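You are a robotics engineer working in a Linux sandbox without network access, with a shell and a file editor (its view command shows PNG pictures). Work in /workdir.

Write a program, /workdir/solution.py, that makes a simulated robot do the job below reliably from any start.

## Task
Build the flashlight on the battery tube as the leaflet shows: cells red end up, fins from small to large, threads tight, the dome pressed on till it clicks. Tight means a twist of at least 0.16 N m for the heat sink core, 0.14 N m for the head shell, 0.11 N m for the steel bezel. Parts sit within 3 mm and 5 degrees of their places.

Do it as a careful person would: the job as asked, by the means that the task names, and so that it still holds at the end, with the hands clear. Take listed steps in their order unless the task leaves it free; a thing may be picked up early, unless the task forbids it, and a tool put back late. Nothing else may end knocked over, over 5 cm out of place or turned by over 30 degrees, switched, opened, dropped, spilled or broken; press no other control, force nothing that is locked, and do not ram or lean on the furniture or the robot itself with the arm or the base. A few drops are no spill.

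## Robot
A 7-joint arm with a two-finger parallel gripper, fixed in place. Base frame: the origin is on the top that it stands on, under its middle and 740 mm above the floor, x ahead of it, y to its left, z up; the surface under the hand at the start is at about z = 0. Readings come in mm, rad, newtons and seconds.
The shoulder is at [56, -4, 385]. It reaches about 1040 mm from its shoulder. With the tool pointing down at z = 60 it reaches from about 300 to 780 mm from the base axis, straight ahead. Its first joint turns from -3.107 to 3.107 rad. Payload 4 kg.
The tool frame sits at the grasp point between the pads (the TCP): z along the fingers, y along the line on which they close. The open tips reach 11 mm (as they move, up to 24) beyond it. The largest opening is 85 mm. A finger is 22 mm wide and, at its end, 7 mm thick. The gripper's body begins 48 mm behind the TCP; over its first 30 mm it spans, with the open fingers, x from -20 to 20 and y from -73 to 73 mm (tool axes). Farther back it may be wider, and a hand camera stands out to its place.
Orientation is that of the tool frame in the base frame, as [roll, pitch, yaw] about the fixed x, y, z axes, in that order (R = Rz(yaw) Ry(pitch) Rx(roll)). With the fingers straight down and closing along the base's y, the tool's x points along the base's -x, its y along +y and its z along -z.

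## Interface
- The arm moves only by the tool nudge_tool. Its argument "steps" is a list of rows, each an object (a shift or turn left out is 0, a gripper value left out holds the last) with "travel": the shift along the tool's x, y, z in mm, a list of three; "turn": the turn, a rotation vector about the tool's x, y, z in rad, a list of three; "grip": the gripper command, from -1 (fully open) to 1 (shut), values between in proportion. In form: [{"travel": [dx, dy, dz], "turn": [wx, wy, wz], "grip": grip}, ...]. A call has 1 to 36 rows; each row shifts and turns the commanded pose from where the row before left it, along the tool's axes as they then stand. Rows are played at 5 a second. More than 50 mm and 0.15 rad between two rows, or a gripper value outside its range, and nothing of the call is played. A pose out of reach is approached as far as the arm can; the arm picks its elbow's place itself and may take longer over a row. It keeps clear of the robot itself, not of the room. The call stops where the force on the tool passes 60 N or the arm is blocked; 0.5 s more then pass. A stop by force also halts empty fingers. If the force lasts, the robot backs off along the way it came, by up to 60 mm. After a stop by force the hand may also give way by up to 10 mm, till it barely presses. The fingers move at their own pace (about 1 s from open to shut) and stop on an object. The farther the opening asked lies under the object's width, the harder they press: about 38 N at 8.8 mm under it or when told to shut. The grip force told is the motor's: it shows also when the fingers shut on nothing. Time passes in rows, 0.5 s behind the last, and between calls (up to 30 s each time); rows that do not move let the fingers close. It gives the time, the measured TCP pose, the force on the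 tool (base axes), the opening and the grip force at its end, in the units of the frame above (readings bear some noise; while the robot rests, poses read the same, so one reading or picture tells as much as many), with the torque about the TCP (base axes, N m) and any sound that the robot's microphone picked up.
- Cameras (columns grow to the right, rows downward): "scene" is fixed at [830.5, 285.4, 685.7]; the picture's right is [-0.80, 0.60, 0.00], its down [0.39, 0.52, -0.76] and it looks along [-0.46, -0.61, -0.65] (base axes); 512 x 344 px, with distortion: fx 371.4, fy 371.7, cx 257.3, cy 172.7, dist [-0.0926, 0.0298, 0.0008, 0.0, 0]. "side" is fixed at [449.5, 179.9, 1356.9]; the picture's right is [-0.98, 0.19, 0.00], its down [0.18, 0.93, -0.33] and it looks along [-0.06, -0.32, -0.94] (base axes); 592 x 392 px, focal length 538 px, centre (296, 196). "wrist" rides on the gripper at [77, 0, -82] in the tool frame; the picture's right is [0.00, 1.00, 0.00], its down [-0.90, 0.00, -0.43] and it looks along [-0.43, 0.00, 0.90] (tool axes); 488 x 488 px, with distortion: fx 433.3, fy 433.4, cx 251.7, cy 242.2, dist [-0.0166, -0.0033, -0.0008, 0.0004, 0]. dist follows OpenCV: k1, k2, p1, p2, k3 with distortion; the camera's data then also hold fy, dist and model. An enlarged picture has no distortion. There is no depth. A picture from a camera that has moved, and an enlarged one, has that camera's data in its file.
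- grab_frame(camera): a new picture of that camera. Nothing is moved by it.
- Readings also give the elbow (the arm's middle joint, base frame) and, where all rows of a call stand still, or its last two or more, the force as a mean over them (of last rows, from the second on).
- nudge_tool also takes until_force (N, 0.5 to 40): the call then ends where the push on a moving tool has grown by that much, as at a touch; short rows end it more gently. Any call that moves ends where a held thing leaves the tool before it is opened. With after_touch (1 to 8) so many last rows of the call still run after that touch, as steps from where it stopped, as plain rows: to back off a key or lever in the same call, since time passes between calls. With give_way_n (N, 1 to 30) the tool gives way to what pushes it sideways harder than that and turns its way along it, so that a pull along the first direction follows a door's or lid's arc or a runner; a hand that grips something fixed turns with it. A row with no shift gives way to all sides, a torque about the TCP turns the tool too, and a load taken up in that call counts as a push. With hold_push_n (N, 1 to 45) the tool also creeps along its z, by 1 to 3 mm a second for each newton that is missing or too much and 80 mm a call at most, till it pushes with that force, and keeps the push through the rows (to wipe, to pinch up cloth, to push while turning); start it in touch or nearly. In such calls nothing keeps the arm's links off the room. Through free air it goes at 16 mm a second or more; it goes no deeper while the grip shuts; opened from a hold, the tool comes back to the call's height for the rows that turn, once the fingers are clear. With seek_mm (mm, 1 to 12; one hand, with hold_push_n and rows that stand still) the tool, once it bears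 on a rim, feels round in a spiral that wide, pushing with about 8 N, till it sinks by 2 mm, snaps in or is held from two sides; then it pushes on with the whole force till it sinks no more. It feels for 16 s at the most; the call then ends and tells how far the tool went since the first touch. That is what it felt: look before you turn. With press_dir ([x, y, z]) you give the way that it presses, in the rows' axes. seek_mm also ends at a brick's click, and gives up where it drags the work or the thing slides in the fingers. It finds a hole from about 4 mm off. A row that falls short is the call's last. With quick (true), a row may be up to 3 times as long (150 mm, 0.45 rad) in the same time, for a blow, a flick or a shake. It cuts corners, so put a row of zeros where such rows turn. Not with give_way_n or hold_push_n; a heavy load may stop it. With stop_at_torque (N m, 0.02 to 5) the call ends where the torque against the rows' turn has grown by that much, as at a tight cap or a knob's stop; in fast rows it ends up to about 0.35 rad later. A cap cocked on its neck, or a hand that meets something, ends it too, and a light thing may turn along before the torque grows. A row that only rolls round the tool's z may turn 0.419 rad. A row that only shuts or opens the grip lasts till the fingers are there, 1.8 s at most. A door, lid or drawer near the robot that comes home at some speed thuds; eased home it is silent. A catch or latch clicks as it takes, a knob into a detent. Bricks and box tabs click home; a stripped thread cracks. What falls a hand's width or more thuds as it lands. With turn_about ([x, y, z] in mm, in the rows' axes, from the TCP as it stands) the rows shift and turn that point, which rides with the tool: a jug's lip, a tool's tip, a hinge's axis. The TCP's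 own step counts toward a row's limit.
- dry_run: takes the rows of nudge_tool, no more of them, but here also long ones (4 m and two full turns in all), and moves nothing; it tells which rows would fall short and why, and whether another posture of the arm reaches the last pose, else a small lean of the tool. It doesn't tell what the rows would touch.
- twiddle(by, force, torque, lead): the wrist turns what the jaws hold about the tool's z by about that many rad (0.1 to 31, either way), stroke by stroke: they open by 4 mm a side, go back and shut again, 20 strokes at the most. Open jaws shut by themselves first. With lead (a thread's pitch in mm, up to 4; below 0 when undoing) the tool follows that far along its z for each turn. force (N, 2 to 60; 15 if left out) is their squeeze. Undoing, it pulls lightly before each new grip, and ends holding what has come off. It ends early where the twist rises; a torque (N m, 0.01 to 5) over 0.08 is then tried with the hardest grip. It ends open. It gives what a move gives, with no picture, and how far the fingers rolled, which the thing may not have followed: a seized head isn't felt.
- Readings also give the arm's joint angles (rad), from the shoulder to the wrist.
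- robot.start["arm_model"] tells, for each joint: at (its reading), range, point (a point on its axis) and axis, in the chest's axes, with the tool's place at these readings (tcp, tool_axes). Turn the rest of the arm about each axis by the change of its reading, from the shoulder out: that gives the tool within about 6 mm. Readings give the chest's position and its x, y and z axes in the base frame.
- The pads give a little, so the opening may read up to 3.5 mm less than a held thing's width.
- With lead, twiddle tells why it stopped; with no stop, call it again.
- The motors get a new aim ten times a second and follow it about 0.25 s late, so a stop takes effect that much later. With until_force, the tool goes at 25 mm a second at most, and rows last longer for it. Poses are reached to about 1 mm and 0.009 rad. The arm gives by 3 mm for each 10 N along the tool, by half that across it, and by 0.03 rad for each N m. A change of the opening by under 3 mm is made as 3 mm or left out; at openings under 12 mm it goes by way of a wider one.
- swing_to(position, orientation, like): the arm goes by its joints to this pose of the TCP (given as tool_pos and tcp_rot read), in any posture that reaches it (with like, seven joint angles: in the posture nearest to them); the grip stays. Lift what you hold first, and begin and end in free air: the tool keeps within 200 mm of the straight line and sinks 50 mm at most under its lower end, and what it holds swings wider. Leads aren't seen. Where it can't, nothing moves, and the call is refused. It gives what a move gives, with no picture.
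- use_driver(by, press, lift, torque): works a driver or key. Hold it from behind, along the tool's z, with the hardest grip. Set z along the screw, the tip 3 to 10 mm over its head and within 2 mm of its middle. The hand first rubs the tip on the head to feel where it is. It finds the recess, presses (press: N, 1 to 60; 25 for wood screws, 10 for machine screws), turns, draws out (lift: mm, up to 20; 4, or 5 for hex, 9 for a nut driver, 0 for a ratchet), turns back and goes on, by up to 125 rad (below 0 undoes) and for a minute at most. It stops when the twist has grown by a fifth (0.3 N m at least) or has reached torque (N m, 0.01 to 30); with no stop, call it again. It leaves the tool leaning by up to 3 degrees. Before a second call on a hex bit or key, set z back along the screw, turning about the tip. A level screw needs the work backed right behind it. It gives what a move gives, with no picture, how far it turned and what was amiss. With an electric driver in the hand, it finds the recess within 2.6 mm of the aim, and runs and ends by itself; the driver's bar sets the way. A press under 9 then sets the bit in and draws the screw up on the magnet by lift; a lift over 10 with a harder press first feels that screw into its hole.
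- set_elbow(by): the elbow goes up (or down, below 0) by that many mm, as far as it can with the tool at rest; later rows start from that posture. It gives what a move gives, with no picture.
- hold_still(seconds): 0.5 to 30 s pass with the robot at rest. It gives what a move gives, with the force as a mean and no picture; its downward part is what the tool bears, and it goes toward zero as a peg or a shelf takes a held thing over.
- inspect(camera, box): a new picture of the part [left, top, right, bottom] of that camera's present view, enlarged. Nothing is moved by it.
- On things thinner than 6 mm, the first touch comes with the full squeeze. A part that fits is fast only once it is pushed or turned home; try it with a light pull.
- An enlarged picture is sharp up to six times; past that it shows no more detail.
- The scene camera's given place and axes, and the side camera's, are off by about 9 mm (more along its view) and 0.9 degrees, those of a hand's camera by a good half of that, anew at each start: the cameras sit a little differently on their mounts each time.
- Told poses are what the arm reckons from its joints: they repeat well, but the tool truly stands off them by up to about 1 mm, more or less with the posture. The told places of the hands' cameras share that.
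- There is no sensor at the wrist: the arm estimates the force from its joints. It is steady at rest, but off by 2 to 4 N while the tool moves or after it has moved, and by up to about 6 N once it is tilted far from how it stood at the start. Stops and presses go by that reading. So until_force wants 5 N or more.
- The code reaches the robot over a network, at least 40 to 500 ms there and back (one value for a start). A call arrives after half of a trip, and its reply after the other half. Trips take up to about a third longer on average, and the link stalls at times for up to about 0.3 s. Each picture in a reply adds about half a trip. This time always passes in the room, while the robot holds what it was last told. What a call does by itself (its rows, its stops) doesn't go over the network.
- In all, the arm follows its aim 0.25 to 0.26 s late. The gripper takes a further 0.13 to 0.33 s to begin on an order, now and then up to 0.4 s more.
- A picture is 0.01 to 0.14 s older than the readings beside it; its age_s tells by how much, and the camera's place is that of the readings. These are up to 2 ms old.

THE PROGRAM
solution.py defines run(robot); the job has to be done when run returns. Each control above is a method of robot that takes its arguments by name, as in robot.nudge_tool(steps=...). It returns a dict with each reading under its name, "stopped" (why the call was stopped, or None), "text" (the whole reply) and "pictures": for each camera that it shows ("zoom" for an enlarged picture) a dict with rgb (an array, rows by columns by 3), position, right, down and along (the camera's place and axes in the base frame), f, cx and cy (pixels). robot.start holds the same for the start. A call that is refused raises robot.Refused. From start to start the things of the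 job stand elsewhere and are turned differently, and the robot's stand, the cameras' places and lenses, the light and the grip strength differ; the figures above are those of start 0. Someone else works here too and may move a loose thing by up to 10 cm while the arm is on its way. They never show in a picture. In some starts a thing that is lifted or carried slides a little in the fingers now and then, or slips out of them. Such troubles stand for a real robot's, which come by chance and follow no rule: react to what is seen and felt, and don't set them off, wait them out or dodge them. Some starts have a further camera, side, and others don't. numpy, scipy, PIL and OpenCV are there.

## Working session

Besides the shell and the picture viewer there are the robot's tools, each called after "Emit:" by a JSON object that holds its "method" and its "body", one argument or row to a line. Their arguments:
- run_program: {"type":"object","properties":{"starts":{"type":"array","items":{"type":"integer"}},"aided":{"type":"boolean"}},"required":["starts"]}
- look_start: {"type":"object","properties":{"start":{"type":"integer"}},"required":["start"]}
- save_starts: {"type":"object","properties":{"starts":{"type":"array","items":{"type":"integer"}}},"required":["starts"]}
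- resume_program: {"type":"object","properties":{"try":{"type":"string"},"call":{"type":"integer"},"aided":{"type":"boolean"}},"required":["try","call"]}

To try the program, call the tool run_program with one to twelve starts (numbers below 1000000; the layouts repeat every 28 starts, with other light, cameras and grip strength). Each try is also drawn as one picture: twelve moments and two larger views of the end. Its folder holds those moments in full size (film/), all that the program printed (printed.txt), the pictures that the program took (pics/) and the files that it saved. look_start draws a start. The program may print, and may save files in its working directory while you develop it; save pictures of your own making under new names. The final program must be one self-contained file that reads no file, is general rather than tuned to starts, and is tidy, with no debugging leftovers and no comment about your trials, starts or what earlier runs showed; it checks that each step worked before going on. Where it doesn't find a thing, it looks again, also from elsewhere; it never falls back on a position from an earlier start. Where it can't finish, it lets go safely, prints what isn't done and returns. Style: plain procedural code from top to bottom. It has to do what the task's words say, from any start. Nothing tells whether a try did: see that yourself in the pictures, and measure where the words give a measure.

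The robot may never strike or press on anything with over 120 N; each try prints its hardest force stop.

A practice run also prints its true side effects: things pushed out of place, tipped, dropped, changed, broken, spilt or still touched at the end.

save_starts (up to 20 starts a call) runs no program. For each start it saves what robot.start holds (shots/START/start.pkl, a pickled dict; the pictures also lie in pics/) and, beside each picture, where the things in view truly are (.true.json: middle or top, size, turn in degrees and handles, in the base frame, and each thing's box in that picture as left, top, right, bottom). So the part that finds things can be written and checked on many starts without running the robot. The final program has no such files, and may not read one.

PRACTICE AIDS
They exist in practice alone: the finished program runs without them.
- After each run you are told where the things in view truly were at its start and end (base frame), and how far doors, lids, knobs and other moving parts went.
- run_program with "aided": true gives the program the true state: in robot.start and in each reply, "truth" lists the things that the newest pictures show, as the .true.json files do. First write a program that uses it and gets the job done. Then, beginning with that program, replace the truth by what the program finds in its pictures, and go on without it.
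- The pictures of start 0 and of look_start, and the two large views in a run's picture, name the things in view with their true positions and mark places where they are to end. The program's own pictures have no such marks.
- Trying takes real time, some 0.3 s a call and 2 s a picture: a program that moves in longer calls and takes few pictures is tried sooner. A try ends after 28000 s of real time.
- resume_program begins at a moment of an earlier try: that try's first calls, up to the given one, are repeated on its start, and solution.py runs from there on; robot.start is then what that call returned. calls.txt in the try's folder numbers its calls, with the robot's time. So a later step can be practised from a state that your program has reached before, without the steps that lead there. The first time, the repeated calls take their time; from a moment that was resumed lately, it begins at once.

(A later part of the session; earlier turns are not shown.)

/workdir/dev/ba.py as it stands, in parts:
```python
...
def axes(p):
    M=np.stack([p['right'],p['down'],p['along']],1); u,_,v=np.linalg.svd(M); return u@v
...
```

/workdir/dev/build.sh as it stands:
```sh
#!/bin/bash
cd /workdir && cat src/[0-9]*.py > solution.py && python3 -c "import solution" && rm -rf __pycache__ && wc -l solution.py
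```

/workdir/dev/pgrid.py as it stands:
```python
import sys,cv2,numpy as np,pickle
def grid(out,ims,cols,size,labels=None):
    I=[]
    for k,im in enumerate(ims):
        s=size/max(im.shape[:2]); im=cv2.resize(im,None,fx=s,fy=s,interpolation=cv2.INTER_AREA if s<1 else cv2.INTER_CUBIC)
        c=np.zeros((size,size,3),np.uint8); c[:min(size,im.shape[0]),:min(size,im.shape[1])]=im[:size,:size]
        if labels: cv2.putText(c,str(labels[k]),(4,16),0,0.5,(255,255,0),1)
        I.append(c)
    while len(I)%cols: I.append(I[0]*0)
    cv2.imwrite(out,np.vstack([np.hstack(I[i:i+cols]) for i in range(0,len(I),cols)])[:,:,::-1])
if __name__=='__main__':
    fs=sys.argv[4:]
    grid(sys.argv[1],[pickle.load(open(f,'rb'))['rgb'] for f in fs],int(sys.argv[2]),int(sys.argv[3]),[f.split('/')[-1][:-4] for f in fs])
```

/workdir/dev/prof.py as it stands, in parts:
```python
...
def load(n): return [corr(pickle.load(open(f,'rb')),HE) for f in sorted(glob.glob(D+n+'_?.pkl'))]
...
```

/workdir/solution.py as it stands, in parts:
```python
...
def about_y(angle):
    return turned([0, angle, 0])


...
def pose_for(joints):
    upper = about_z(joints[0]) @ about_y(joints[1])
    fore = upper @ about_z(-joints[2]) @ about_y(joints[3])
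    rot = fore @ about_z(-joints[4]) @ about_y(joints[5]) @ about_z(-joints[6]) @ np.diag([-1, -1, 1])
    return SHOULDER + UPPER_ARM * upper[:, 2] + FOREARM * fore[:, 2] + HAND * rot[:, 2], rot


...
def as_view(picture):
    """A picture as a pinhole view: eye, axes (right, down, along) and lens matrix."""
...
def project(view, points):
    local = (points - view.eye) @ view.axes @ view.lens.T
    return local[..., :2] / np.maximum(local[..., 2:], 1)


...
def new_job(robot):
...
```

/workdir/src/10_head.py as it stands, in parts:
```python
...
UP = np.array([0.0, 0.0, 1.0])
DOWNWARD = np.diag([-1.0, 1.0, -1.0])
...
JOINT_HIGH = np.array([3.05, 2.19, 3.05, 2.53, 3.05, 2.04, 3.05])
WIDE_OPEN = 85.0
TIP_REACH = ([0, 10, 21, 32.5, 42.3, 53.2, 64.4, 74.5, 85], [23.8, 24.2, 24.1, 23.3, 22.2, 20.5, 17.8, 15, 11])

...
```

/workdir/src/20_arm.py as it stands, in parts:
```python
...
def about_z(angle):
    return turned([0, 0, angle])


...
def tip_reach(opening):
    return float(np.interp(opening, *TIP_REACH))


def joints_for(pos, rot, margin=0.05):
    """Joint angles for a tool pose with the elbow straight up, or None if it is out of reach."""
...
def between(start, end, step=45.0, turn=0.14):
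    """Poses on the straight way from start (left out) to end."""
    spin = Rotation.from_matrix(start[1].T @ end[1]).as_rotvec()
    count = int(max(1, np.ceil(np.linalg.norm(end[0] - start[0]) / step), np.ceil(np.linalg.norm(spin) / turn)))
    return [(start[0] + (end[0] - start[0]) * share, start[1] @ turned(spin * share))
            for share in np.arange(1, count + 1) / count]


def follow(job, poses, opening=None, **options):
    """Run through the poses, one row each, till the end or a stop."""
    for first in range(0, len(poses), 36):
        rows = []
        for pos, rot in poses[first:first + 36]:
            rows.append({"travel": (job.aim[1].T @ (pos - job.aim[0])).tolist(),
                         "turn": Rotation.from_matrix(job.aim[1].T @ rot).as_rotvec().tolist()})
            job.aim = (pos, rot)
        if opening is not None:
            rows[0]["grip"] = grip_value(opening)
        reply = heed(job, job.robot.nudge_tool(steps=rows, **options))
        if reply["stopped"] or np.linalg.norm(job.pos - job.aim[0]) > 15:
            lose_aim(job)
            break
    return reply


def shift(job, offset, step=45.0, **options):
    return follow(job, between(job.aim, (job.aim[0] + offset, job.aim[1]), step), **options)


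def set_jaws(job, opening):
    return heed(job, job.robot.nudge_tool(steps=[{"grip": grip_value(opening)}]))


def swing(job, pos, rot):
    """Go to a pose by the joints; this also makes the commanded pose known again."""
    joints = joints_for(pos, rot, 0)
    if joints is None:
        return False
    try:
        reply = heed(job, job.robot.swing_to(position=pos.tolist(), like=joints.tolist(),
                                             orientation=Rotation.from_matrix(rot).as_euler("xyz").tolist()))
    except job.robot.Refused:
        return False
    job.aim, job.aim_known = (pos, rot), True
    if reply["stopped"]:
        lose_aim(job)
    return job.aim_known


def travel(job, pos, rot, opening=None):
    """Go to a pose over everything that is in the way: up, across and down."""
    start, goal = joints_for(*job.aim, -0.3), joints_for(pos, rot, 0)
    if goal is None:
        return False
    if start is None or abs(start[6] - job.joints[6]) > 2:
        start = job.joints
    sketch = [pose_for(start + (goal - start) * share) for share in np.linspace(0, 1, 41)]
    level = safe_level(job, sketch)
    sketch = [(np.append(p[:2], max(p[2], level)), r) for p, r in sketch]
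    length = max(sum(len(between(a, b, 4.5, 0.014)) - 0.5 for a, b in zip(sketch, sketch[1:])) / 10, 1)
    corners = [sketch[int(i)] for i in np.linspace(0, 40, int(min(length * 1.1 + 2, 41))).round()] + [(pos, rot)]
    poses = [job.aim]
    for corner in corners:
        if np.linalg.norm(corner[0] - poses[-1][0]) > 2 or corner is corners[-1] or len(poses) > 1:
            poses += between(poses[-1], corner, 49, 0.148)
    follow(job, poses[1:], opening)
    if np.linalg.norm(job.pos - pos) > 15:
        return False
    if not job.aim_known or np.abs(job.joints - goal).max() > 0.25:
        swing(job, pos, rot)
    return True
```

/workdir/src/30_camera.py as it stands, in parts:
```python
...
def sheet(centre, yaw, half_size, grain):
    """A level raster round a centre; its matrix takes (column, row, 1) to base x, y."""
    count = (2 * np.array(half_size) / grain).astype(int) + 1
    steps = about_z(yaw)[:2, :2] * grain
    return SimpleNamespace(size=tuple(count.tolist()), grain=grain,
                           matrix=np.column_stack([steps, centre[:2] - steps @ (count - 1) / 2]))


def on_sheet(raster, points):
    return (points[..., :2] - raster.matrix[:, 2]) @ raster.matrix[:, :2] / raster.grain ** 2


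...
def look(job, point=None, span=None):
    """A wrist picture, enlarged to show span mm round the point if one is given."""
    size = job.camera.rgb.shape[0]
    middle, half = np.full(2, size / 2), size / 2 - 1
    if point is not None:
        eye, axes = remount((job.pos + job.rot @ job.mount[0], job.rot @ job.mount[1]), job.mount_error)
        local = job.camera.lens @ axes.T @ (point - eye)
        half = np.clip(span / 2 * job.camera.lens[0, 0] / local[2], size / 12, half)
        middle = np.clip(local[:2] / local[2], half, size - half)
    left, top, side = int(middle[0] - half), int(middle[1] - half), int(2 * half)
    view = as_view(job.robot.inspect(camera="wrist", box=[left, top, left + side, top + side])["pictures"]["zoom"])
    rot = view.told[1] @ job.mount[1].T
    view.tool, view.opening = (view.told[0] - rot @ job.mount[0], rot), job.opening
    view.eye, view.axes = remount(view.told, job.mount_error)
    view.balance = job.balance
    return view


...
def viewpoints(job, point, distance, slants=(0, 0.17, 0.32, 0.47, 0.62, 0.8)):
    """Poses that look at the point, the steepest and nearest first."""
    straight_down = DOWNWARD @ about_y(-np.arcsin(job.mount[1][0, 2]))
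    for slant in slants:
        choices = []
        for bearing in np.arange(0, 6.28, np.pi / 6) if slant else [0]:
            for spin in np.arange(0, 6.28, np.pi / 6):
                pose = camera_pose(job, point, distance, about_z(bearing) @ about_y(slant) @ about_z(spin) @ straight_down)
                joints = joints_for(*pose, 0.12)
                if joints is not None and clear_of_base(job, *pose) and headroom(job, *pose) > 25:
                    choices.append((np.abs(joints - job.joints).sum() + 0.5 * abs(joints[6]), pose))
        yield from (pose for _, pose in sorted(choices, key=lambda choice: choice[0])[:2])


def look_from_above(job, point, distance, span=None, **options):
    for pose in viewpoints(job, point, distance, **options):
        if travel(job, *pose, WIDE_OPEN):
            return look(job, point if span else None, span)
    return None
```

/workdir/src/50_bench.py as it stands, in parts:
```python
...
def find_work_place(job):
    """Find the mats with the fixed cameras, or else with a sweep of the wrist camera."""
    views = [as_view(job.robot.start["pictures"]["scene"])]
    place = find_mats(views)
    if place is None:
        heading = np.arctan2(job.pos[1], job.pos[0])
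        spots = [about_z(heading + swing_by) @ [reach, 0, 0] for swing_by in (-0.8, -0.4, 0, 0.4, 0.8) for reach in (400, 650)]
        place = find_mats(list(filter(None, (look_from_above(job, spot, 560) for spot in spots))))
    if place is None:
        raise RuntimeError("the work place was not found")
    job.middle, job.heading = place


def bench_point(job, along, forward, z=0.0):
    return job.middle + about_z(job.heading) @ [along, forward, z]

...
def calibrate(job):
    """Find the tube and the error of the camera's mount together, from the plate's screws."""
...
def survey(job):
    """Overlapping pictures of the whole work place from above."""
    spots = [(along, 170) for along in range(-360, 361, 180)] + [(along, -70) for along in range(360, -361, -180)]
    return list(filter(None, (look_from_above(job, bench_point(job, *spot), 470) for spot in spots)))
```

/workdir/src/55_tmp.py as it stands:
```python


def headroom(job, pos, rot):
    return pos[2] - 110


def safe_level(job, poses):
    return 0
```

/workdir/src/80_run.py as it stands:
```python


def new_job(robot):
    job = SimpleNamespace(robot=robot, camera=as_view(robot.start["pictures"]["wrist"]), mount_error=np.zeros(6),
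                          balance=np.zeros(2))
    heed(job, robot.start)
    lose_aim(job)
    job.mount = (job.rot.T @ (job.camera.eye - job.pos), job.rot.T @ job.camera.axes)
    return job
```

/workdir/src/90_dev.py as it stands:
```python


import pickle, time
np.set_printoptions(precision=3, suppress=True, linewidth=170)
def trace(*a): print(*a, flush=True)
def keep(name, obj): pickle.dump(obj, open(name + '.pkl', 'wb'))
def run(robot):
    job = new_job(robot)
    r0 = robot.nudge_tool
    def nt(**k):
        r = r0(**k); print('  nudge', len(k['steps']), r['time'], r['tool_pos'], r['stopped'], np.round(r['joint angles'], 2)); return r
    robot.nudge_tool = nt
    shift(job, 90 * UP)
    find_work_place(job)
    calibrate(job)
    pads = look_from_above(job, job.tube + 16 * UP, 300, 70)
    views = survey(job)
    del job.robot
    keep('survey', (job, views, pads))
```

```bash
cd /workdir; python3 - <<'E'
import pickle,numpy as np
from solution import *
np.set_printoptions(precision=3)
A=[]
for s in range(0,28):
    st=pickle.load(open(f'shots/{s}/start.pkl','rb')); r=SimpleNamespace(start=st); j=new_job(r)
    A.append(Rotation.from_matrix(j.mount[1]@np.array([[0,-.9026,-.4305],[1,0,0],[0,-.4305,.9026]]).T).as_rotvec())
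    if s<13: print(s,pose_for(j.joints)[0]-j.pos, st['chest position'], j.joints, Rotation.from_matrix(pose_for(j.joints)[1].T@j.rot).as_rotvec())
    if s in(0,4): print(st['arm_model'])
print(np.mean(A,0)*1000,np.std(A,0)*1000)
E
```

```text
0 [-2.462 -0.863  0.005] [-0.0, -0.0, 384.7] [-0.791  0.56   0.068  1.504 -0.04   1.08  -2.276] [-0.    -0.001 -0.004]
{'at': [-0.78994, 0.55955, 0.0672, 1.5036, -0.03944, 1.08001, -2.27521], 'range': [[-3.05433, 3.05433], [-2.19911, 2.19911], [-3.05433, 3.05433], [0.03491, 2.53073], [-3.05433, 3.05433], [-2.04204, 2.04204], [-3.05433, 3.05433]], 'point': [[60.0, 0.0, -128.3], [56.2, -3.8, 0.0], [130.3, -87.6, 178.3], [213.6, -162.7, 356.4], [337.5, -298.5, 257.9], [398.1, -369.5, 208.0], [398.1, -369.5, 40.5]], 'axis': [[0.0, 0.0, 1.0], [0.7103, 0.7039, 0.0], [-0.3736, 0.377, -0.8475], [0.7488, 0.6619, -0.0356], [-0.5714, 0.6718, 0.4715], [0.7615, 0.6482, -0.0008], [0.0008, 0.0004, 1.0]], 'slides': [False, False, False, False, False, False, False], 'tcp': [398.0, -369.5, -101.5], 'tool_axes': [[-1.0, -0.0008, 0.0008], [-0.0008, 1.0, -0.0004], [-0.0008, -0.0004, -1.0]]}
1 [-2.312  1.844  0.37 ] [0.1, 0.1, 384.8] [-1.25   0.426  0.169  1.648 -0.079  1.075 -1.7  ] [ 0.    -0.    -0.002]
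2 [-6.188  0.818  4.036] [0.0, -0.1, 384.8] [-0.044  0.52   0.618  1.473 -0.311  1.244 -2.445] [-0.002  0.002 -0.   ]
3 [-1.931 -0.575 -0.048] [0.2, -0.0, 384.8] [-0.815  0.552  0.065  1.484 -0.038  1.108 -2.255] [-0.001 -0.001  0.001]
4 [-9.674  1.088  4.479] [-0.1, 0.1, 384.7] [ 0.272  0.473  0.888  1.623 -0.384  1.23  -2.447] [-0.     0.     0.001]
{'at': [0.2714, 0.47281, 0.88785, 1.62298, -0.38397, 1.23046, -2.44748], 'range': [[-3.05433, 3.05433], [-2.19911, 2.19911], [-3.05433, 3.05433], [0.03491, 2.53073], [-3.05433, 3.05433], [-2.04204, 2.04204], [-3.05433, 3.05433]], 'point': [[60.0, 0.0, -128.3], [61.4, -5.2, 0.0], [155.4, 14.4, 187.3], [250.9, 45.1, 372.4], [405.2, -75.4, 300.6], [482.2, -139.0, 265.3], [482.4, -139.0, 97.9]], 'axis': [[0.0, 0.0, 1.0], [-0.2681, 0.9634, 0.0], [-0.4387, -0.1221, -0.8903], [0.4962, 0.7931, -0.3532], [-0.7253, 0.6023, 0.3334], [0.6388, 0.7694, -0.0001], [-0.0003, 0.0003, 1.0]], 'slides': [False, False, False, False, False, False, False], 'tcp': [482.4, -139.0, -44.2], 'tool_axes': [[-1.0, -0.0011, -0.0003], [-0.0011, 1.0, -0.0003], [0.0003, -0.0003, -1.0]]}
5 [-2.295  0.19   1.165] [0.1, -0.0, 384.8] [-0.567  0.564  0.199  1.546 -0.122  1.045 -2.346] [-0.     0.001 -0.002]
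6 [-2.158  0.631  0.658] [-0.0, 0.1, 384.8] [-1.325  0.377  0.084  1.599 -0.033  1.166 -1.726] [-0.001 -0.    -0.   ]
7 [ 8.673  1.531 -5.895] [0.2, -0.0, 384.9] [-0.236  0.634 -0.871  1.456  0.492  1.279  2.463] [0.002 0.    0.001]
8 [-1.925  0.249  0.527] [-0.1, -0.0, 384.9] [-1.086  0.323  0.07   1.592 -0.028  1.227 -1.986] [ 0.002  0.001 -0.001]
9 [-5.715  1.035  3.666] [0.1, 0.0, 384.9] [-0.077  0.503  0.588  1.436 -0.283  1.286 -2.454] [-0.001  0.001  0.   ]
10 [-9.474  0.375  6.232] [0.0, -0.0, 384.7] [ 0.384  0.637  0.922  1.566 -0.532  1.208 -2.505] [ 0.    -0.    -0.002]
11 [-2.38   0.01  -0.464] [0.0, 0.2, 384.9] [-1.168  0.37   0.063  1.698 -0.026  1.073 -1.904] [ 0.     0.001 -0.001]
12 [ 9.32  -1.047 -3.127] [0.0, -0.1, 384.9] [-0.374  0.361 -0.834  1.635  0.276  1.269  2.63 ] [-0.    -0.    -0.001]
[0.239 0.174 0.167] [0.956 0.862 1.058]
```

```bash
cd /workdir/src && python3 - <<'E'
import re
s=open('10_head.py').read()
s=s.replace("WIDE_OPEN = 85.0\n","CAMERA_AXES = Rotation.from_euler(\"zy\", [90, -25.5], degrees=True).as_matrix()\nWIDE_OPEN = 85.0\n")
open('10_head.py','w').write(s)
s=open('30_camera.py').read()
s=s.replace("job.mount[0]","job.mount").replace("job.mount[1]","CAMERA_AXES")
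open('30_camera.py','w').write(s)
s=open('80_run.py').read()
s=s.replace("job.mount = (job.rot.T @ (job.camera.eye - job.pos), job.rot.T @ job.camera.axes)","job.mount = CAMERA_AXES @ job.camera.axes.T @ (job.camera.eye - job.pos)")
open('80_run.py','w').write(s)
E
../dev/build.sh; cd ..; python3 -c "
from solution import *
print(CAMERA_AXES); print(DOWNWARD @ about_y(-np.arcsin(CAMERA_AXES[0, 2]))@CAMERA_AXES)"
```

```text
425 solution.py
[[ 0.    -0.903 -0.431]
 [ 1.     0.     0.   ]
 [ 0.    -0.431  0.903]]
[[-0.  1.  0.]
 [ 1.  0.  0.]
 [ 0.  0. -1.]]
```

Emit:
{"method": "run_program", "body": {
  "starts": [4]
}}

```text
start 4: the program ran to its end; ended at 89 s after 48 calls; force stops 0; side effects: none; picture: runs/012_start4/film.png
truly, at the start (base frame, mm): yellow cell middle [448.0, -347.0, 38.0], turned 179.0 degrees; yellow cell middle [364.0, -401.0, 19.0], turned -153.0 degrees; yellow cell middle [147.0, -466.0, 33.0], turned 124.0 degrees; driver board middle [527.0, -183.0, 13.0], turned -76.0 degrees; dimmer ring middle [589.0, -103.0, 5.0], turned -85.0 degrees; spacer ring middle [699.0, -201.0, 17.0], turned -180.0 degrees; small copper fin middle [615.0, -283.0, 18.0], turned -180.0 degrees; spacer ring middle [699.0, -283.0, 17.0], turned -180.0 degrees; medium copper fin middle [615.0, -365.0, 18.0], turned -180.0 degrees; spacer ring middle [699.0, -365.0, 17.0], turned -180.0 degrees; large copper fin middle [615.0, -201.0, 18.0], turned -180.0 degrees; led pill middle [127.0, -342.0, 13.0], turned -159.0 degrees; centring ring middle [269.0, -283.0, 17.0], turned -180.0 degrees; reflector middle [289.0, -203.0, 22.0], turned 169.0 degrees; glow gasket middle [185.0, -283.0, 15.0], turned -180.0 degrees; domed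 lens middle [185.0, -201.0, 19.0], turned -180.0 degrees
truly, at the end (base frame, mm): yellow cell middle [448.0, -347.0, 38.0], turned 179.0 degrees; yellow cell middle [364.0, -401.0, 19.0], turned -153.0 degrees; yellow cell middle [147.0, -466.0, 33.0], turned 124.0 degrees; driver board middle [527.0, -183.0, 13.0], turned -76.0 degrees; dimmer ring middle [589.0, -103.0, 5.0], turned -85.0 degrees; spacer ring middle [699.0, -201.0, 17.0], turned -180.0 degrees; small copper fin middle [615.0, -283.0, 18.0], turned -180.0 degrees; spacer ring middle [699.0, -283.0, 17.0], turned -180.0 degrees; medium copper fin middle [615.0, -365.0, 18.0], turned -180.0 degrees; spacer ring middle [699.0, -365.0, 17.0], turned -180.0 degrees; large copper fin middle [615.0, -201.0, 18.0], turned -180.0 degrees; led pill middle [127.0, -342.0, 13.0], turned -159.0 degrees; centring ring middle [269.0, -283.0, 17.0], turned -180.0 degrees; reflector middle [289.0, -203.0, 22.0], turned 169.0 degrees; glow gasket middle [185.0, -283.0, 15.0], turned -180.0 degrees; domed lens middle [185.0, -201.0, 19.0], turned -180.0 degrees
  nudge 2 1.0 [482.7, -138.4, 430.6] None [ 0.29  0.4   0.92  1.41 -0.32  1.48 -2.52]
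  nudge 8 3.4 [449.4, -206.7, 322.6] None [ 0.17  0.69  0.8   1.42 -0.08  1.43 -2.05]
  nudge 36 14.7 [411.2, -192.3, 154.3] None [-1.1   0.87 -0.97  1.94  0.94  0.92  0.84]
  nudge 5 16.5 [402.5, -192.7, 143.9] None [-1.17  0.91 -1.03  2.    1.05  0.89  1.17]
  nudge 13 24.2 [433.5, -216.7, 144.2] None [-0.27  0.68  0.38  1.91 -0.42  0.63  1.09]
  nudge 17 31.0 [411.6, -250.4, 143.8] None [-0.35  0.68  0.39  1.91 -0.43  0.63 -0.3 ]
  nudge 13 36.9 [377.6, -232.3, 143.8] None [-0.37  0.63  0.38  2.04 -0.44  0.55 -1.71]
  nudge 8 41.8 [359.5, -304.0, 279.5] None [-0.91  0.42 -0.16  1.77  0.08  0.96 -1.35]
  nudge 36 50.2 [454.4, -164.5, 279.5] None [-0.97  0.58 -0.87  1.74  0.5   1.06  0.56]
  nudge 5 52.0 [461.6, -146.8, 279.2] None [-0.96  0.61 -0.94  1.74  0.55  1.09  0.76]
calibrate [   0.631   -3.311    8.703    0.005    0.003   -0.001  399.02  -223.369    0.001] 7 48 0.18256177699485576 0.6120049864835408
  nudge 7 57.8 [381.0, -254.0, 208.0] None [-1.12  0.64 -0.22  1.82 -0.35  0.91  2.23]
  nudge 10 60.9 [71.6, -195.6, 354.6] None [-1.69  0.22 -0.03  1.95 -0.09  1.52  2.7 ]
  nudge 6 63.2 [239.2, -148.0, 362.6] None [-1.28  0.17 -0.32  1.94 -0.2   1.42  2.6 ]
  nudge 7 67.5 [401.4, -143.5, 362.5] None [-0.78  0.25 -0.03  1.83 -0.46  1.22  1.99]
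  nudge 8 70.3 [581.6, -143.4, 362.3] None [-0.56  0.57 -0.07  1.32 -0.43  1.27  1.68]
  nudge 7 72.7 [748.2, -130.8, 362.5] None [-0.3   0.78  0.08  0.94 -0.42  1.17  0.99]
  nudge 8 75.5 [743.0, -353.1, 362.6] None [-0.51  0.94  0.24  0.62 -0.47  1.25  0.68]
  nudge 6 77.8 [563.0, -352.4, 362.3] None [-0.66  0.53  0.17  1.39 -0.49  0.96  1.02]
  nudge 6 80.0 [382.7, -352.5, 362.9] None [-0.93  0.29  0.2   1.77 -0.56  0.96  1.41]
  nudge 6 82.4 [207.4, -334.8, 362.3] None [-1.08 -0.01  0.38  2.13 -0.5   0.81  1.25]
  nudge 7 86.7 [40.4, -321.8, 362.3] None [-1.35 -0.15  0.54  2.24 -0.37  0.77  1.09]
```

```bash
cd /workdir/src && python3 - <<'E'
s=open('20_arm.py').read()
i=s.index("def travel(")
s=s[:i]+'''def travel(job, pos, rot, opening=None):
    """Go to a pose over everything that is in the way: up, roll the hand, across and down."""
    start, goal = joints_for(*job.aim, -1), joints_for(pos, rot, 0)
    if goal is None:
        return False
    if start is None:
        start = job.joints.copy()
    start[6] += 2 * np.pi * round((job.joints[6] - start[6]) / (2 * np.pi))
    roll = start[6] - goal[6] if abs(start[6] - goal[6]) > 0.2 else 0
    start[6] -= roll
    rolls = np.linspace(0, roll, int(np.ceil(abs(roll) / 0.4)) + 1)
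    across = [pose_for(start + (goal - start) * share) for share in np.linspace(0, 1, 61)]
    level = safe_level(job, [(job.aim[0], job.aim[1] @ about_z(angle)) for angle in rolls] + across[::2])
    top = np.append(job.aim[0][:2], max(job.aim[0][2], level))
    poses = between(job.aim, (top, job.aim[1])) if level > job.aim[0][2] else []
    poses += [(top, job.aim[1] @ about_z(angle)) for angle in rolls[1:]]
    across = [(np.append(p[:2], max(p[2], level)), r) for p, r in across[:-1] + [(pos, rot)]]
    last = poses[-1] if poses else job.aim
    for pose, following in zip(across, across[1:] + [None]):
        if following is None or len(between(last, following)) > 1:
            poses += between(last, pose)
            last = pose
    if level > pos[2]:
        poses += between(last, (pos, rot))
    follow(job, poses, opening)
    if np.linalg.norm(job.pos - pos) > 15:
        return False
    if not job.aim_known or np.abs(job.joints - goal).max() > 0.25:
        swing(job, pos, rot)
    return True
'''
s=s.replace('(job.aim[1].T @ (pos - job.aim[0])).tolist()','(job.aim[1].T @ (pos - job.aim[0])).round(4).tolist()').replace('.as_rotvec().tolist()})','.as_rotvec().round(6).tolist()})')
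open('20_arm.py','w').write(s)
s=open('90_dev.py').read()
s=s.replace("    shift(job, 90 * UP)\n","    shift(job, 90 * UP)\n    s0 = robot.swing_to\n    def st(**k):\n        r = s0(**k); print('  swing', r['time'], r['tool_pos'], r['stopped'], np.round(r['joint angles'], 2)); return r\n    robot.swing_to = st\n")
open('90_dev.py','w').write(s)
E
../dev/build.sh
```

```text
437 solution.py
```

Emit:
{"method": "run_program", "body": {
  "starts": [10]
}}

```text
start 10: the program ran to its end; ended at 83 s after 54 calls; force stops 0; side effects: none; picture: runs/013_start10/film.png
truly, at the start (base frame, mm): yellow cell middle [549.0, 350.0, 38.0], turned -6.0 degrees; yellow cell middle [597.0, 345.0, 38.0], turned 34.0 degrees; yellow cell middle [645.0, 401.0, 33.0], turned -20.0 degrees; driver board middle [475.0, 276.0, 13.0], turned 71.0 degrees; dimmer ring middle [488.0, 91.0, 5.0], turned -80.0 degrees; spacer ring middle [297.0, 212.0, 17.0], turned 5.0 degrees; small copper fin middle [373.0, 301.0, 18.0], turned 5.0 degrees; spacer ring middle [289.0, 294.0, 17.0], turned 5.0 degrees; medium copper fin middle [365.0, 383.0, 18.0], turned 5.0 degrees; spacer ring middle [281.0, 375.0, 17.0], turned 5.0 degrees; large copper fin middle [380.0, 220.0, 18.0], turned 5.0 degrees; led pill middle [735.0, 67.0, 7.0], turned -142.0 degrees; centring ring middle [731.0, 283.0, 17.0], turned 0.0 degrees; reflector middle [841.0, 388.0, 22.0], turned 88.0 degrees; glow gasket middle [815.0, 283.0, 15.0], turned 0.0 degrees; domed lens middle [815.0, 201.0, 19.0], turned 0.0 degrees
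truly, at the end (base frame, mm): yellow cell middle [549.0, 350.0, 38.0], turned -6.0 degrees; yellow cell middle [597.0, 345.0, 38.0], turned 34.0 degrees; yellow cell middle [645.0, 401.0, 33.0], turned -20.0 degrees; driver board middle [475.0, 276.0, 13.0], turned 71.0 degrees; dimmer ring middle [488.0, 91.0, 5.0], turned -80.0 degrees; spacer ring middle [297.0, 212.0, 17.0], turned 5.0 degrees; small copper fin middle [373.0, 301.0, 18.0], turned 5.0 degrees; spacer ring middle [289.0, 294.0, 17.0], turned 5.0 degrees; medium copper fin middle [365.0, 383.0, 18.0], turned 5.0 degrees; spacer ring middle [281.0, 375.0, 17.0], turned 5.0 degrees; large copper fin middle [380.0, 220.0, 18.0], turned 5.0 degrees; led pill middle [735.0, 67.0, 7.0], turned -142.0 degrees; centring ring middle [731.0, 283.0, 17.0], turned 0.0 degrees; reflector middle [841.0, 388.0, 22.0], turned 88.0 degrees; glow gasket middle [815.0, 283.0, 15.0], turned 0.0 degrees; domed lens middle [815.0, 201.0, 19.0], turned 0.0 degrees
[574.3, 244.3, 143.6] None [ 0.44  0.88  0.    1.37 -0.    0.89  2.16]
  nudge 5 18.2 [612.6, 254.4, 142.8] None [ 0.68  1.    0.53  1.2  -0.5   1.06  1.04]
  swing 20.5 [613.2, 254.5, 144.1] None [ 0.42  0.96 -0.01  1.18  0.01  1.    0.72]
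  nudge 5 22.6 [627.2, 216.9, 143.7] None [ 0.65  1.02  0.62  1.21 -0.6   1.09 -0.34]
  swing 25.1 [627.2, 216.4, 144.2] None [ 0.36  0.96  0.    1.19 -0.    0.99 -0.71]
  nudge 5 27.3 [591.3, 198.6, 143.9] None [ 0.72  0.96  0.69  1.4  -0.66  1.01 -1.68]
  swing 29.9 [592.1, 198.4, 143.8] None [ 0.37  0.88  0.03  1.37 -0.03  0.89 -2.14]
  nudge 7 32.1 [641.1, 143.1, 279.3] None [ 0.14  0.8  -0.21  1.08  0.15  1.27 -1.43]
  nudge 12 36.5 [569.8, 318.3, 279.0] None [ 0.22  0.94 -0.85  1.04  0.66  1.41  0.96]
  swing 39.5 [570.0, 318.0, 279.3] None [ 0.56  0.8  -0.    1.06  0.    1.28  1.34]
calibrate [  1.509  -1.959  -1.984   0.006   0.003  -0.002 599.162 222.517   3.142] 7 48 0.16141858157884315 1.3651226662732938
  nudge 8 42.1 [617.7, 192.4, 208.3] None [-0.13  1.05 -0.62  1.04  0.11  1.28  1.81]
  swing 44.5 [617.4, 193.1, 208.8] None [ 0.13  0.96  0.02  1.05 -0.44  1.34  2.12]
  nudge 12 48.2 [882.7, 65.4, 350.6] None [ 0.09  1.02  0.48  0.59 -0.82  1.13  0.79]
  swing 50.5 [882.1, 66.1, 351.9] None [-0.04  1.   -0.    0.6  -0.36  1.04  0.66]
  nudge 4 52.2 [755.2, 103.7, 362.5] None [ 0.08  0.7   0.04  1.07 -0.27  0.98  0.57]
  nudge 5 54.1 [575.0, 110.5, 362.6] None [ 0.1   0.3  -0.01  1.75 -0.28  0.7   0.59]
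  nudge 5 55.8 [395.3, 116.6, 362.6] None [ 0.15 -0.1  -0.06  2.22 -0.25  0.62  0.49]
  nudge 10 58.9 [245.9, 107.1, 362.6] None [ 1.17 -0.46  0.88  2.31 -0.08  0.99  1.29]
  swing 63.0 [246.4, 107.8, 363.1] None [-0.07 -0.21  0.06  2.29 -0.47  1.16  1.92]
  nudge 8 66.1 [273.4, 351.9, 362.6] None [ 0.27  0.26 -0.53  1.84 -0.36  0.98  1.5 ]
  swing 68.2 [273.2, 351.7, 362.7] None [ 0.65  0.22 -0.05  1.86 -0.5   1.03  1.64]
  nudge 5 70.8 [434.6, 340.9, 362.3] None [ 0.69  0.36  0.26  1.68 -0.59  1.    1.41]
  swing 72.4 [434.8, 340.9, 362.4] None [ 0.5   0.36  0.    1.66 -0.48  0.96  1.31]
  nudge 6 74.3 [597.7, 337.1, 362.0] None [ 0.64  0.57  0.35  1.34 -0.56  0.97  0.92]
  swing 76.1 [597.2, 338.0, 363.0] None [ 0.43  0.56 -0.02  1.34 -0.3   0.9   0.75]
  nudge 6 79.0 [764.3, 343.0, 362.9] None [ 0.58  0.94  0.5   0.65 -0.5   1.18  0.26]
  swing 81.3 [764.4, 343.2, 363.6] None [ 0.44  0.93 -0.    0.62 -0.04  1.15  0.09]
  nudge 5 83.2 [882.6, 255.7, 338.6] None [ 0.33  1.02  0.22  0.62 -0.34  0.87 -0.21]
```

```bash
cd /workdir && cat > /tmp/a.py <<'E'
import sys; sys.path.insert(0,'/workdir/dev'); sys.path.insert(0,'/workdir')
from solution import *
from pgrid import grid
ims=[]
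for k in range(4):
    p=pickle.load(open(f'runs/011_start12/grip{k}.pkl','rb')); v=as_view(p)
    P=np.array([560,0,200.]); az=np.arctan2(*(v.eye-P)[1::-1]); R=about_z(az+(np.pi if k<3 else np.pi/2))@DOWNWARD
    a,b=np.meshgrid(np.arange(-110,110,0.4),np.arange(-170,50,0.4))
    L=np.stack([a*0,a,b],-1) if k<3 else np.stack([a,a*0,b],-1)
    uv=project(v,P+L@R.T).astype(np.float32); im=cv2.remap(v.rgb,uv[...,0],uv[...,1],cv2.INTER_CUBIC)
    im=(255*(im/255.)**0.5).astype(np.uint8)
    for t in range(0,550,50): im[t,::3]=(255,0,0); im[::3,t+25 if t<525 else 0]=(255,0,0)
    ims.append(im)
grid('dev/a.png',ims,4,500)
E
python3 /tmp/a.py
```

```text
(no output)
```

View /workdir/dev/a.png

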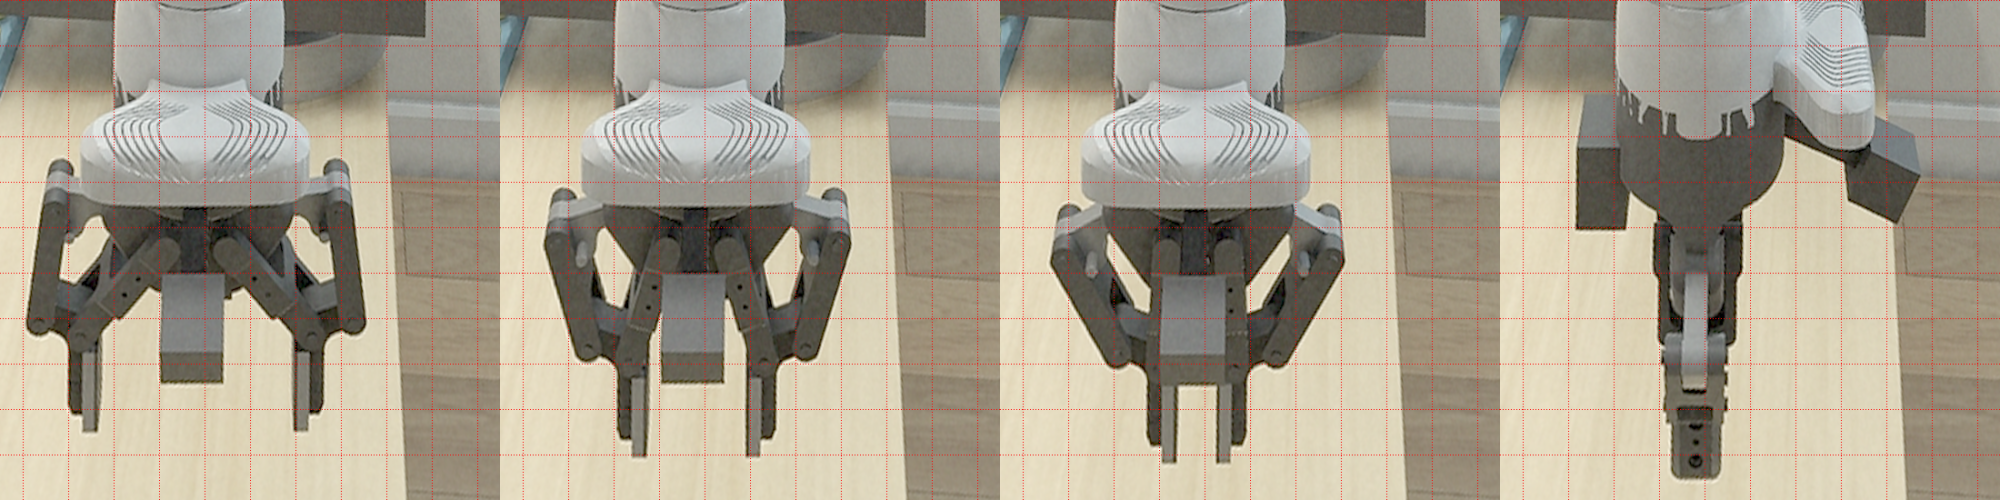

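```bash
cd /workdir/src && rm 55_tmp.py && python3 - <<'E'
s=open('20_arm.py').read()
i=s.index("def travel(")
s=s[:i]+'''def joint_way(start, goal, count):
    return [pose_for(start + (goal - start) * share) for share in np.linspace(0, 1, count)]


def lifts_for(job, pos, rot):
    """How far to rise here and at the goal so that a swing between the two passes over everything."""
    ends = [{lift: joints_for(p + lift * UP, r, 0) for lift in range(0, 331, 30)} for p, r in (job.aim, (pos, rot))]
    ends[0] = {lift: joints for lift, joints in ends[0].items() if joints is not None} or {0: job.joints}
    best = (-np.inf, 0, 0)
    for rise, fall in sorted(((a, b) for a in ends[0] for b in ends[1] if ends[1][b] is not None), key=sum):
        start, goal = ends[0][rise], ends[1][fall]
        room = headroom(job, joint_way(start, goal, int(np.abs(goal - start).max() / 0.06) + 2), best[0])
        best = max(best, (room, rise, fall))
        if room > 20:
            break
    return best[1:]


def travel(job, pos, rot, opening=None):
    """Go to a pose over everything that is in the way: up, across and down."""
    if joints_for(pos, rot, 0) is None:
        return False
    if opening is not None and abs(opening - job.opening) > 3:
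        set_jaws(job, opening)
    rise, fall = lifts_for(job, pos, rot)
    if rise:
        shift(job, rise * UP)
    if not swing(job, pos + fall * UP, rot):
        if not job.refused:
            return False
        way = [job.aim]
        for pose in joint_way(job.joints, joints_for(pos + fall * UP, rot, 0), 12)[1:-1] + [(pos + fall * UP, rot)]:
            way += between(way[-1], pose)
        follow(job, way[1:])
    if fall and np.linalg.norm(job.pos - pos - fall * UP) < 15:
        shift(job, -fall * UP)
    return np.linalg.norm(job.pos - pos) < 15
'''
s=s.replace('''    joints = joints_for(pos, rot, 0)
    if joints is None:
        return False
    try:''','''    joints = joints_for(pos, rot, 0)
    job.refused = True
    if joints is None:
        return False
    try:''').replace("job.aim, job.aim_known = (pos, rot), True\n","job.aim, job.aim_known, job.refused = (pos, rot), True, False\n")
open('20_arm.py','w').write(s)
s=open('30_camera.py').read()
s=s.replace("headroom(job, *pose) > 25","headroom(job, [pose]) > 20")
open('30_camera.py','w').write(s)
s=open('80_run.py').read()
s=s.replace("balance=np.zeros(2))","balance=np.zeros(2), held=None, ground=sheet(np.zeros(2), 0, (10, 10), 2))").replace("    return job","    job.skyline = np.full(job.ground.size[::-1], 280.0)\n    return job")
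open('80_run.py','w').write(s)
s=open('50_bench.py').read()
s=s.replace("    job.middle, job.heading = place\n",'''    job.middle, job.heading = place
    job.ground = sheet(job.middle, job.heading, (720, 420), 2)
    forward = np.linspace(-420, 420, job.ground.size[1])[:, None]
    job.skyline = np.clip((-80 - forward) * 2.5, 100, 300) * np.ones(job.ground.size[0])
''')
open('50_bench.py','w').write(s)
E
cat > 45_room.py <<'E'


# ---------------------------------------------------------------- keeping clear of things

def box_points(x, y, z, pitch):
    """Points on the faces of a box and of its mirror image across the plane y = 0."""
    ticks = [np.linspace(low, high, int((high - low) / pitch) + 2) for low, high in (x, y, z)]
    points = np.stack(np.meshgrid(*ticks), -1).reshape(-1, 3)
    points = points[(np.isclose(points, points.min(0)) | np.isclose(points, points.max(0))).any(1)]
    return np.vstack([points, points * [1, -1, 1]])


def finger_points(opening, pitch=4):
    half, tip = opening / 2, tip_reach(opening)
    return np.vstack([box_points((-11, 11), (half, half + 7), (tip - 10, tip), pitch),
                      box_points((-11, 11), (half, half + 14), (tip - 42, tip - 10), 2 * pitch)])


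def hand_points(opening):
    half, tip = opening / 2, tip_reach(opening)
    return np.vstack([box_points((-16, 16), (half, half + 32), (tip - 62, tip - 42), 14),
                      box_points((-20, 20), (0, 73), (-100, -48), 16),
                      box_points((65, 102), (0, 15), (-105, -64), 16),
                      box_points((35, 80), (0, 48), (-170, -105), 25),
                      box_points((-55, 45), (0, 45), (-355, -85), 30)])


def height_over(job, heights, points):
    """How far each point is above a height map of the bench."""
    cells = np.clip(on_sheet(job.ground, points).round().astype(int), 0, np.array(job.ground.size) - 1)
    return points[..., 2] - heights[cells[..., 1], cells[..., 0]]


def headroom(job, poses, floor=-np.inf):
    """The least room under the hand and what it holds in these poses; gives up once it is under floor."""
    points = np.vstack([finger_points(job.opening, 12), hand_points(job.opening)])
    if job.held:
        points = np.vstack([points, hull_points(job.held.shape, job.held.in_hand)])
    least = np.inf
    for pos, rot in poses:
        least = min(least, height_over(job, job.skyline, pos + points @ rot.T).min())
        if least < floor:
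            break
    return least
E
python3 - <<'E'
s=open('90_dev.py').read()
i=s.index("def run(")
s=s[:i]+'''def run(robot):
    job = new_job(robot)
    shift(job, 90 * UP)
    find_work_place(job)
    calibrate(job)
    pads = look_from_above(job, job.tube + 16 * UP, 300, 70)
    views = survey(job)
    print(len(views), job.middle, job.heading)
    del job.robot
    keep('survey', (job, views, pads))
'''
open('90_dev.py','w').write(s)
E
../dev/build.sh
```

```text
478 solution.py
```

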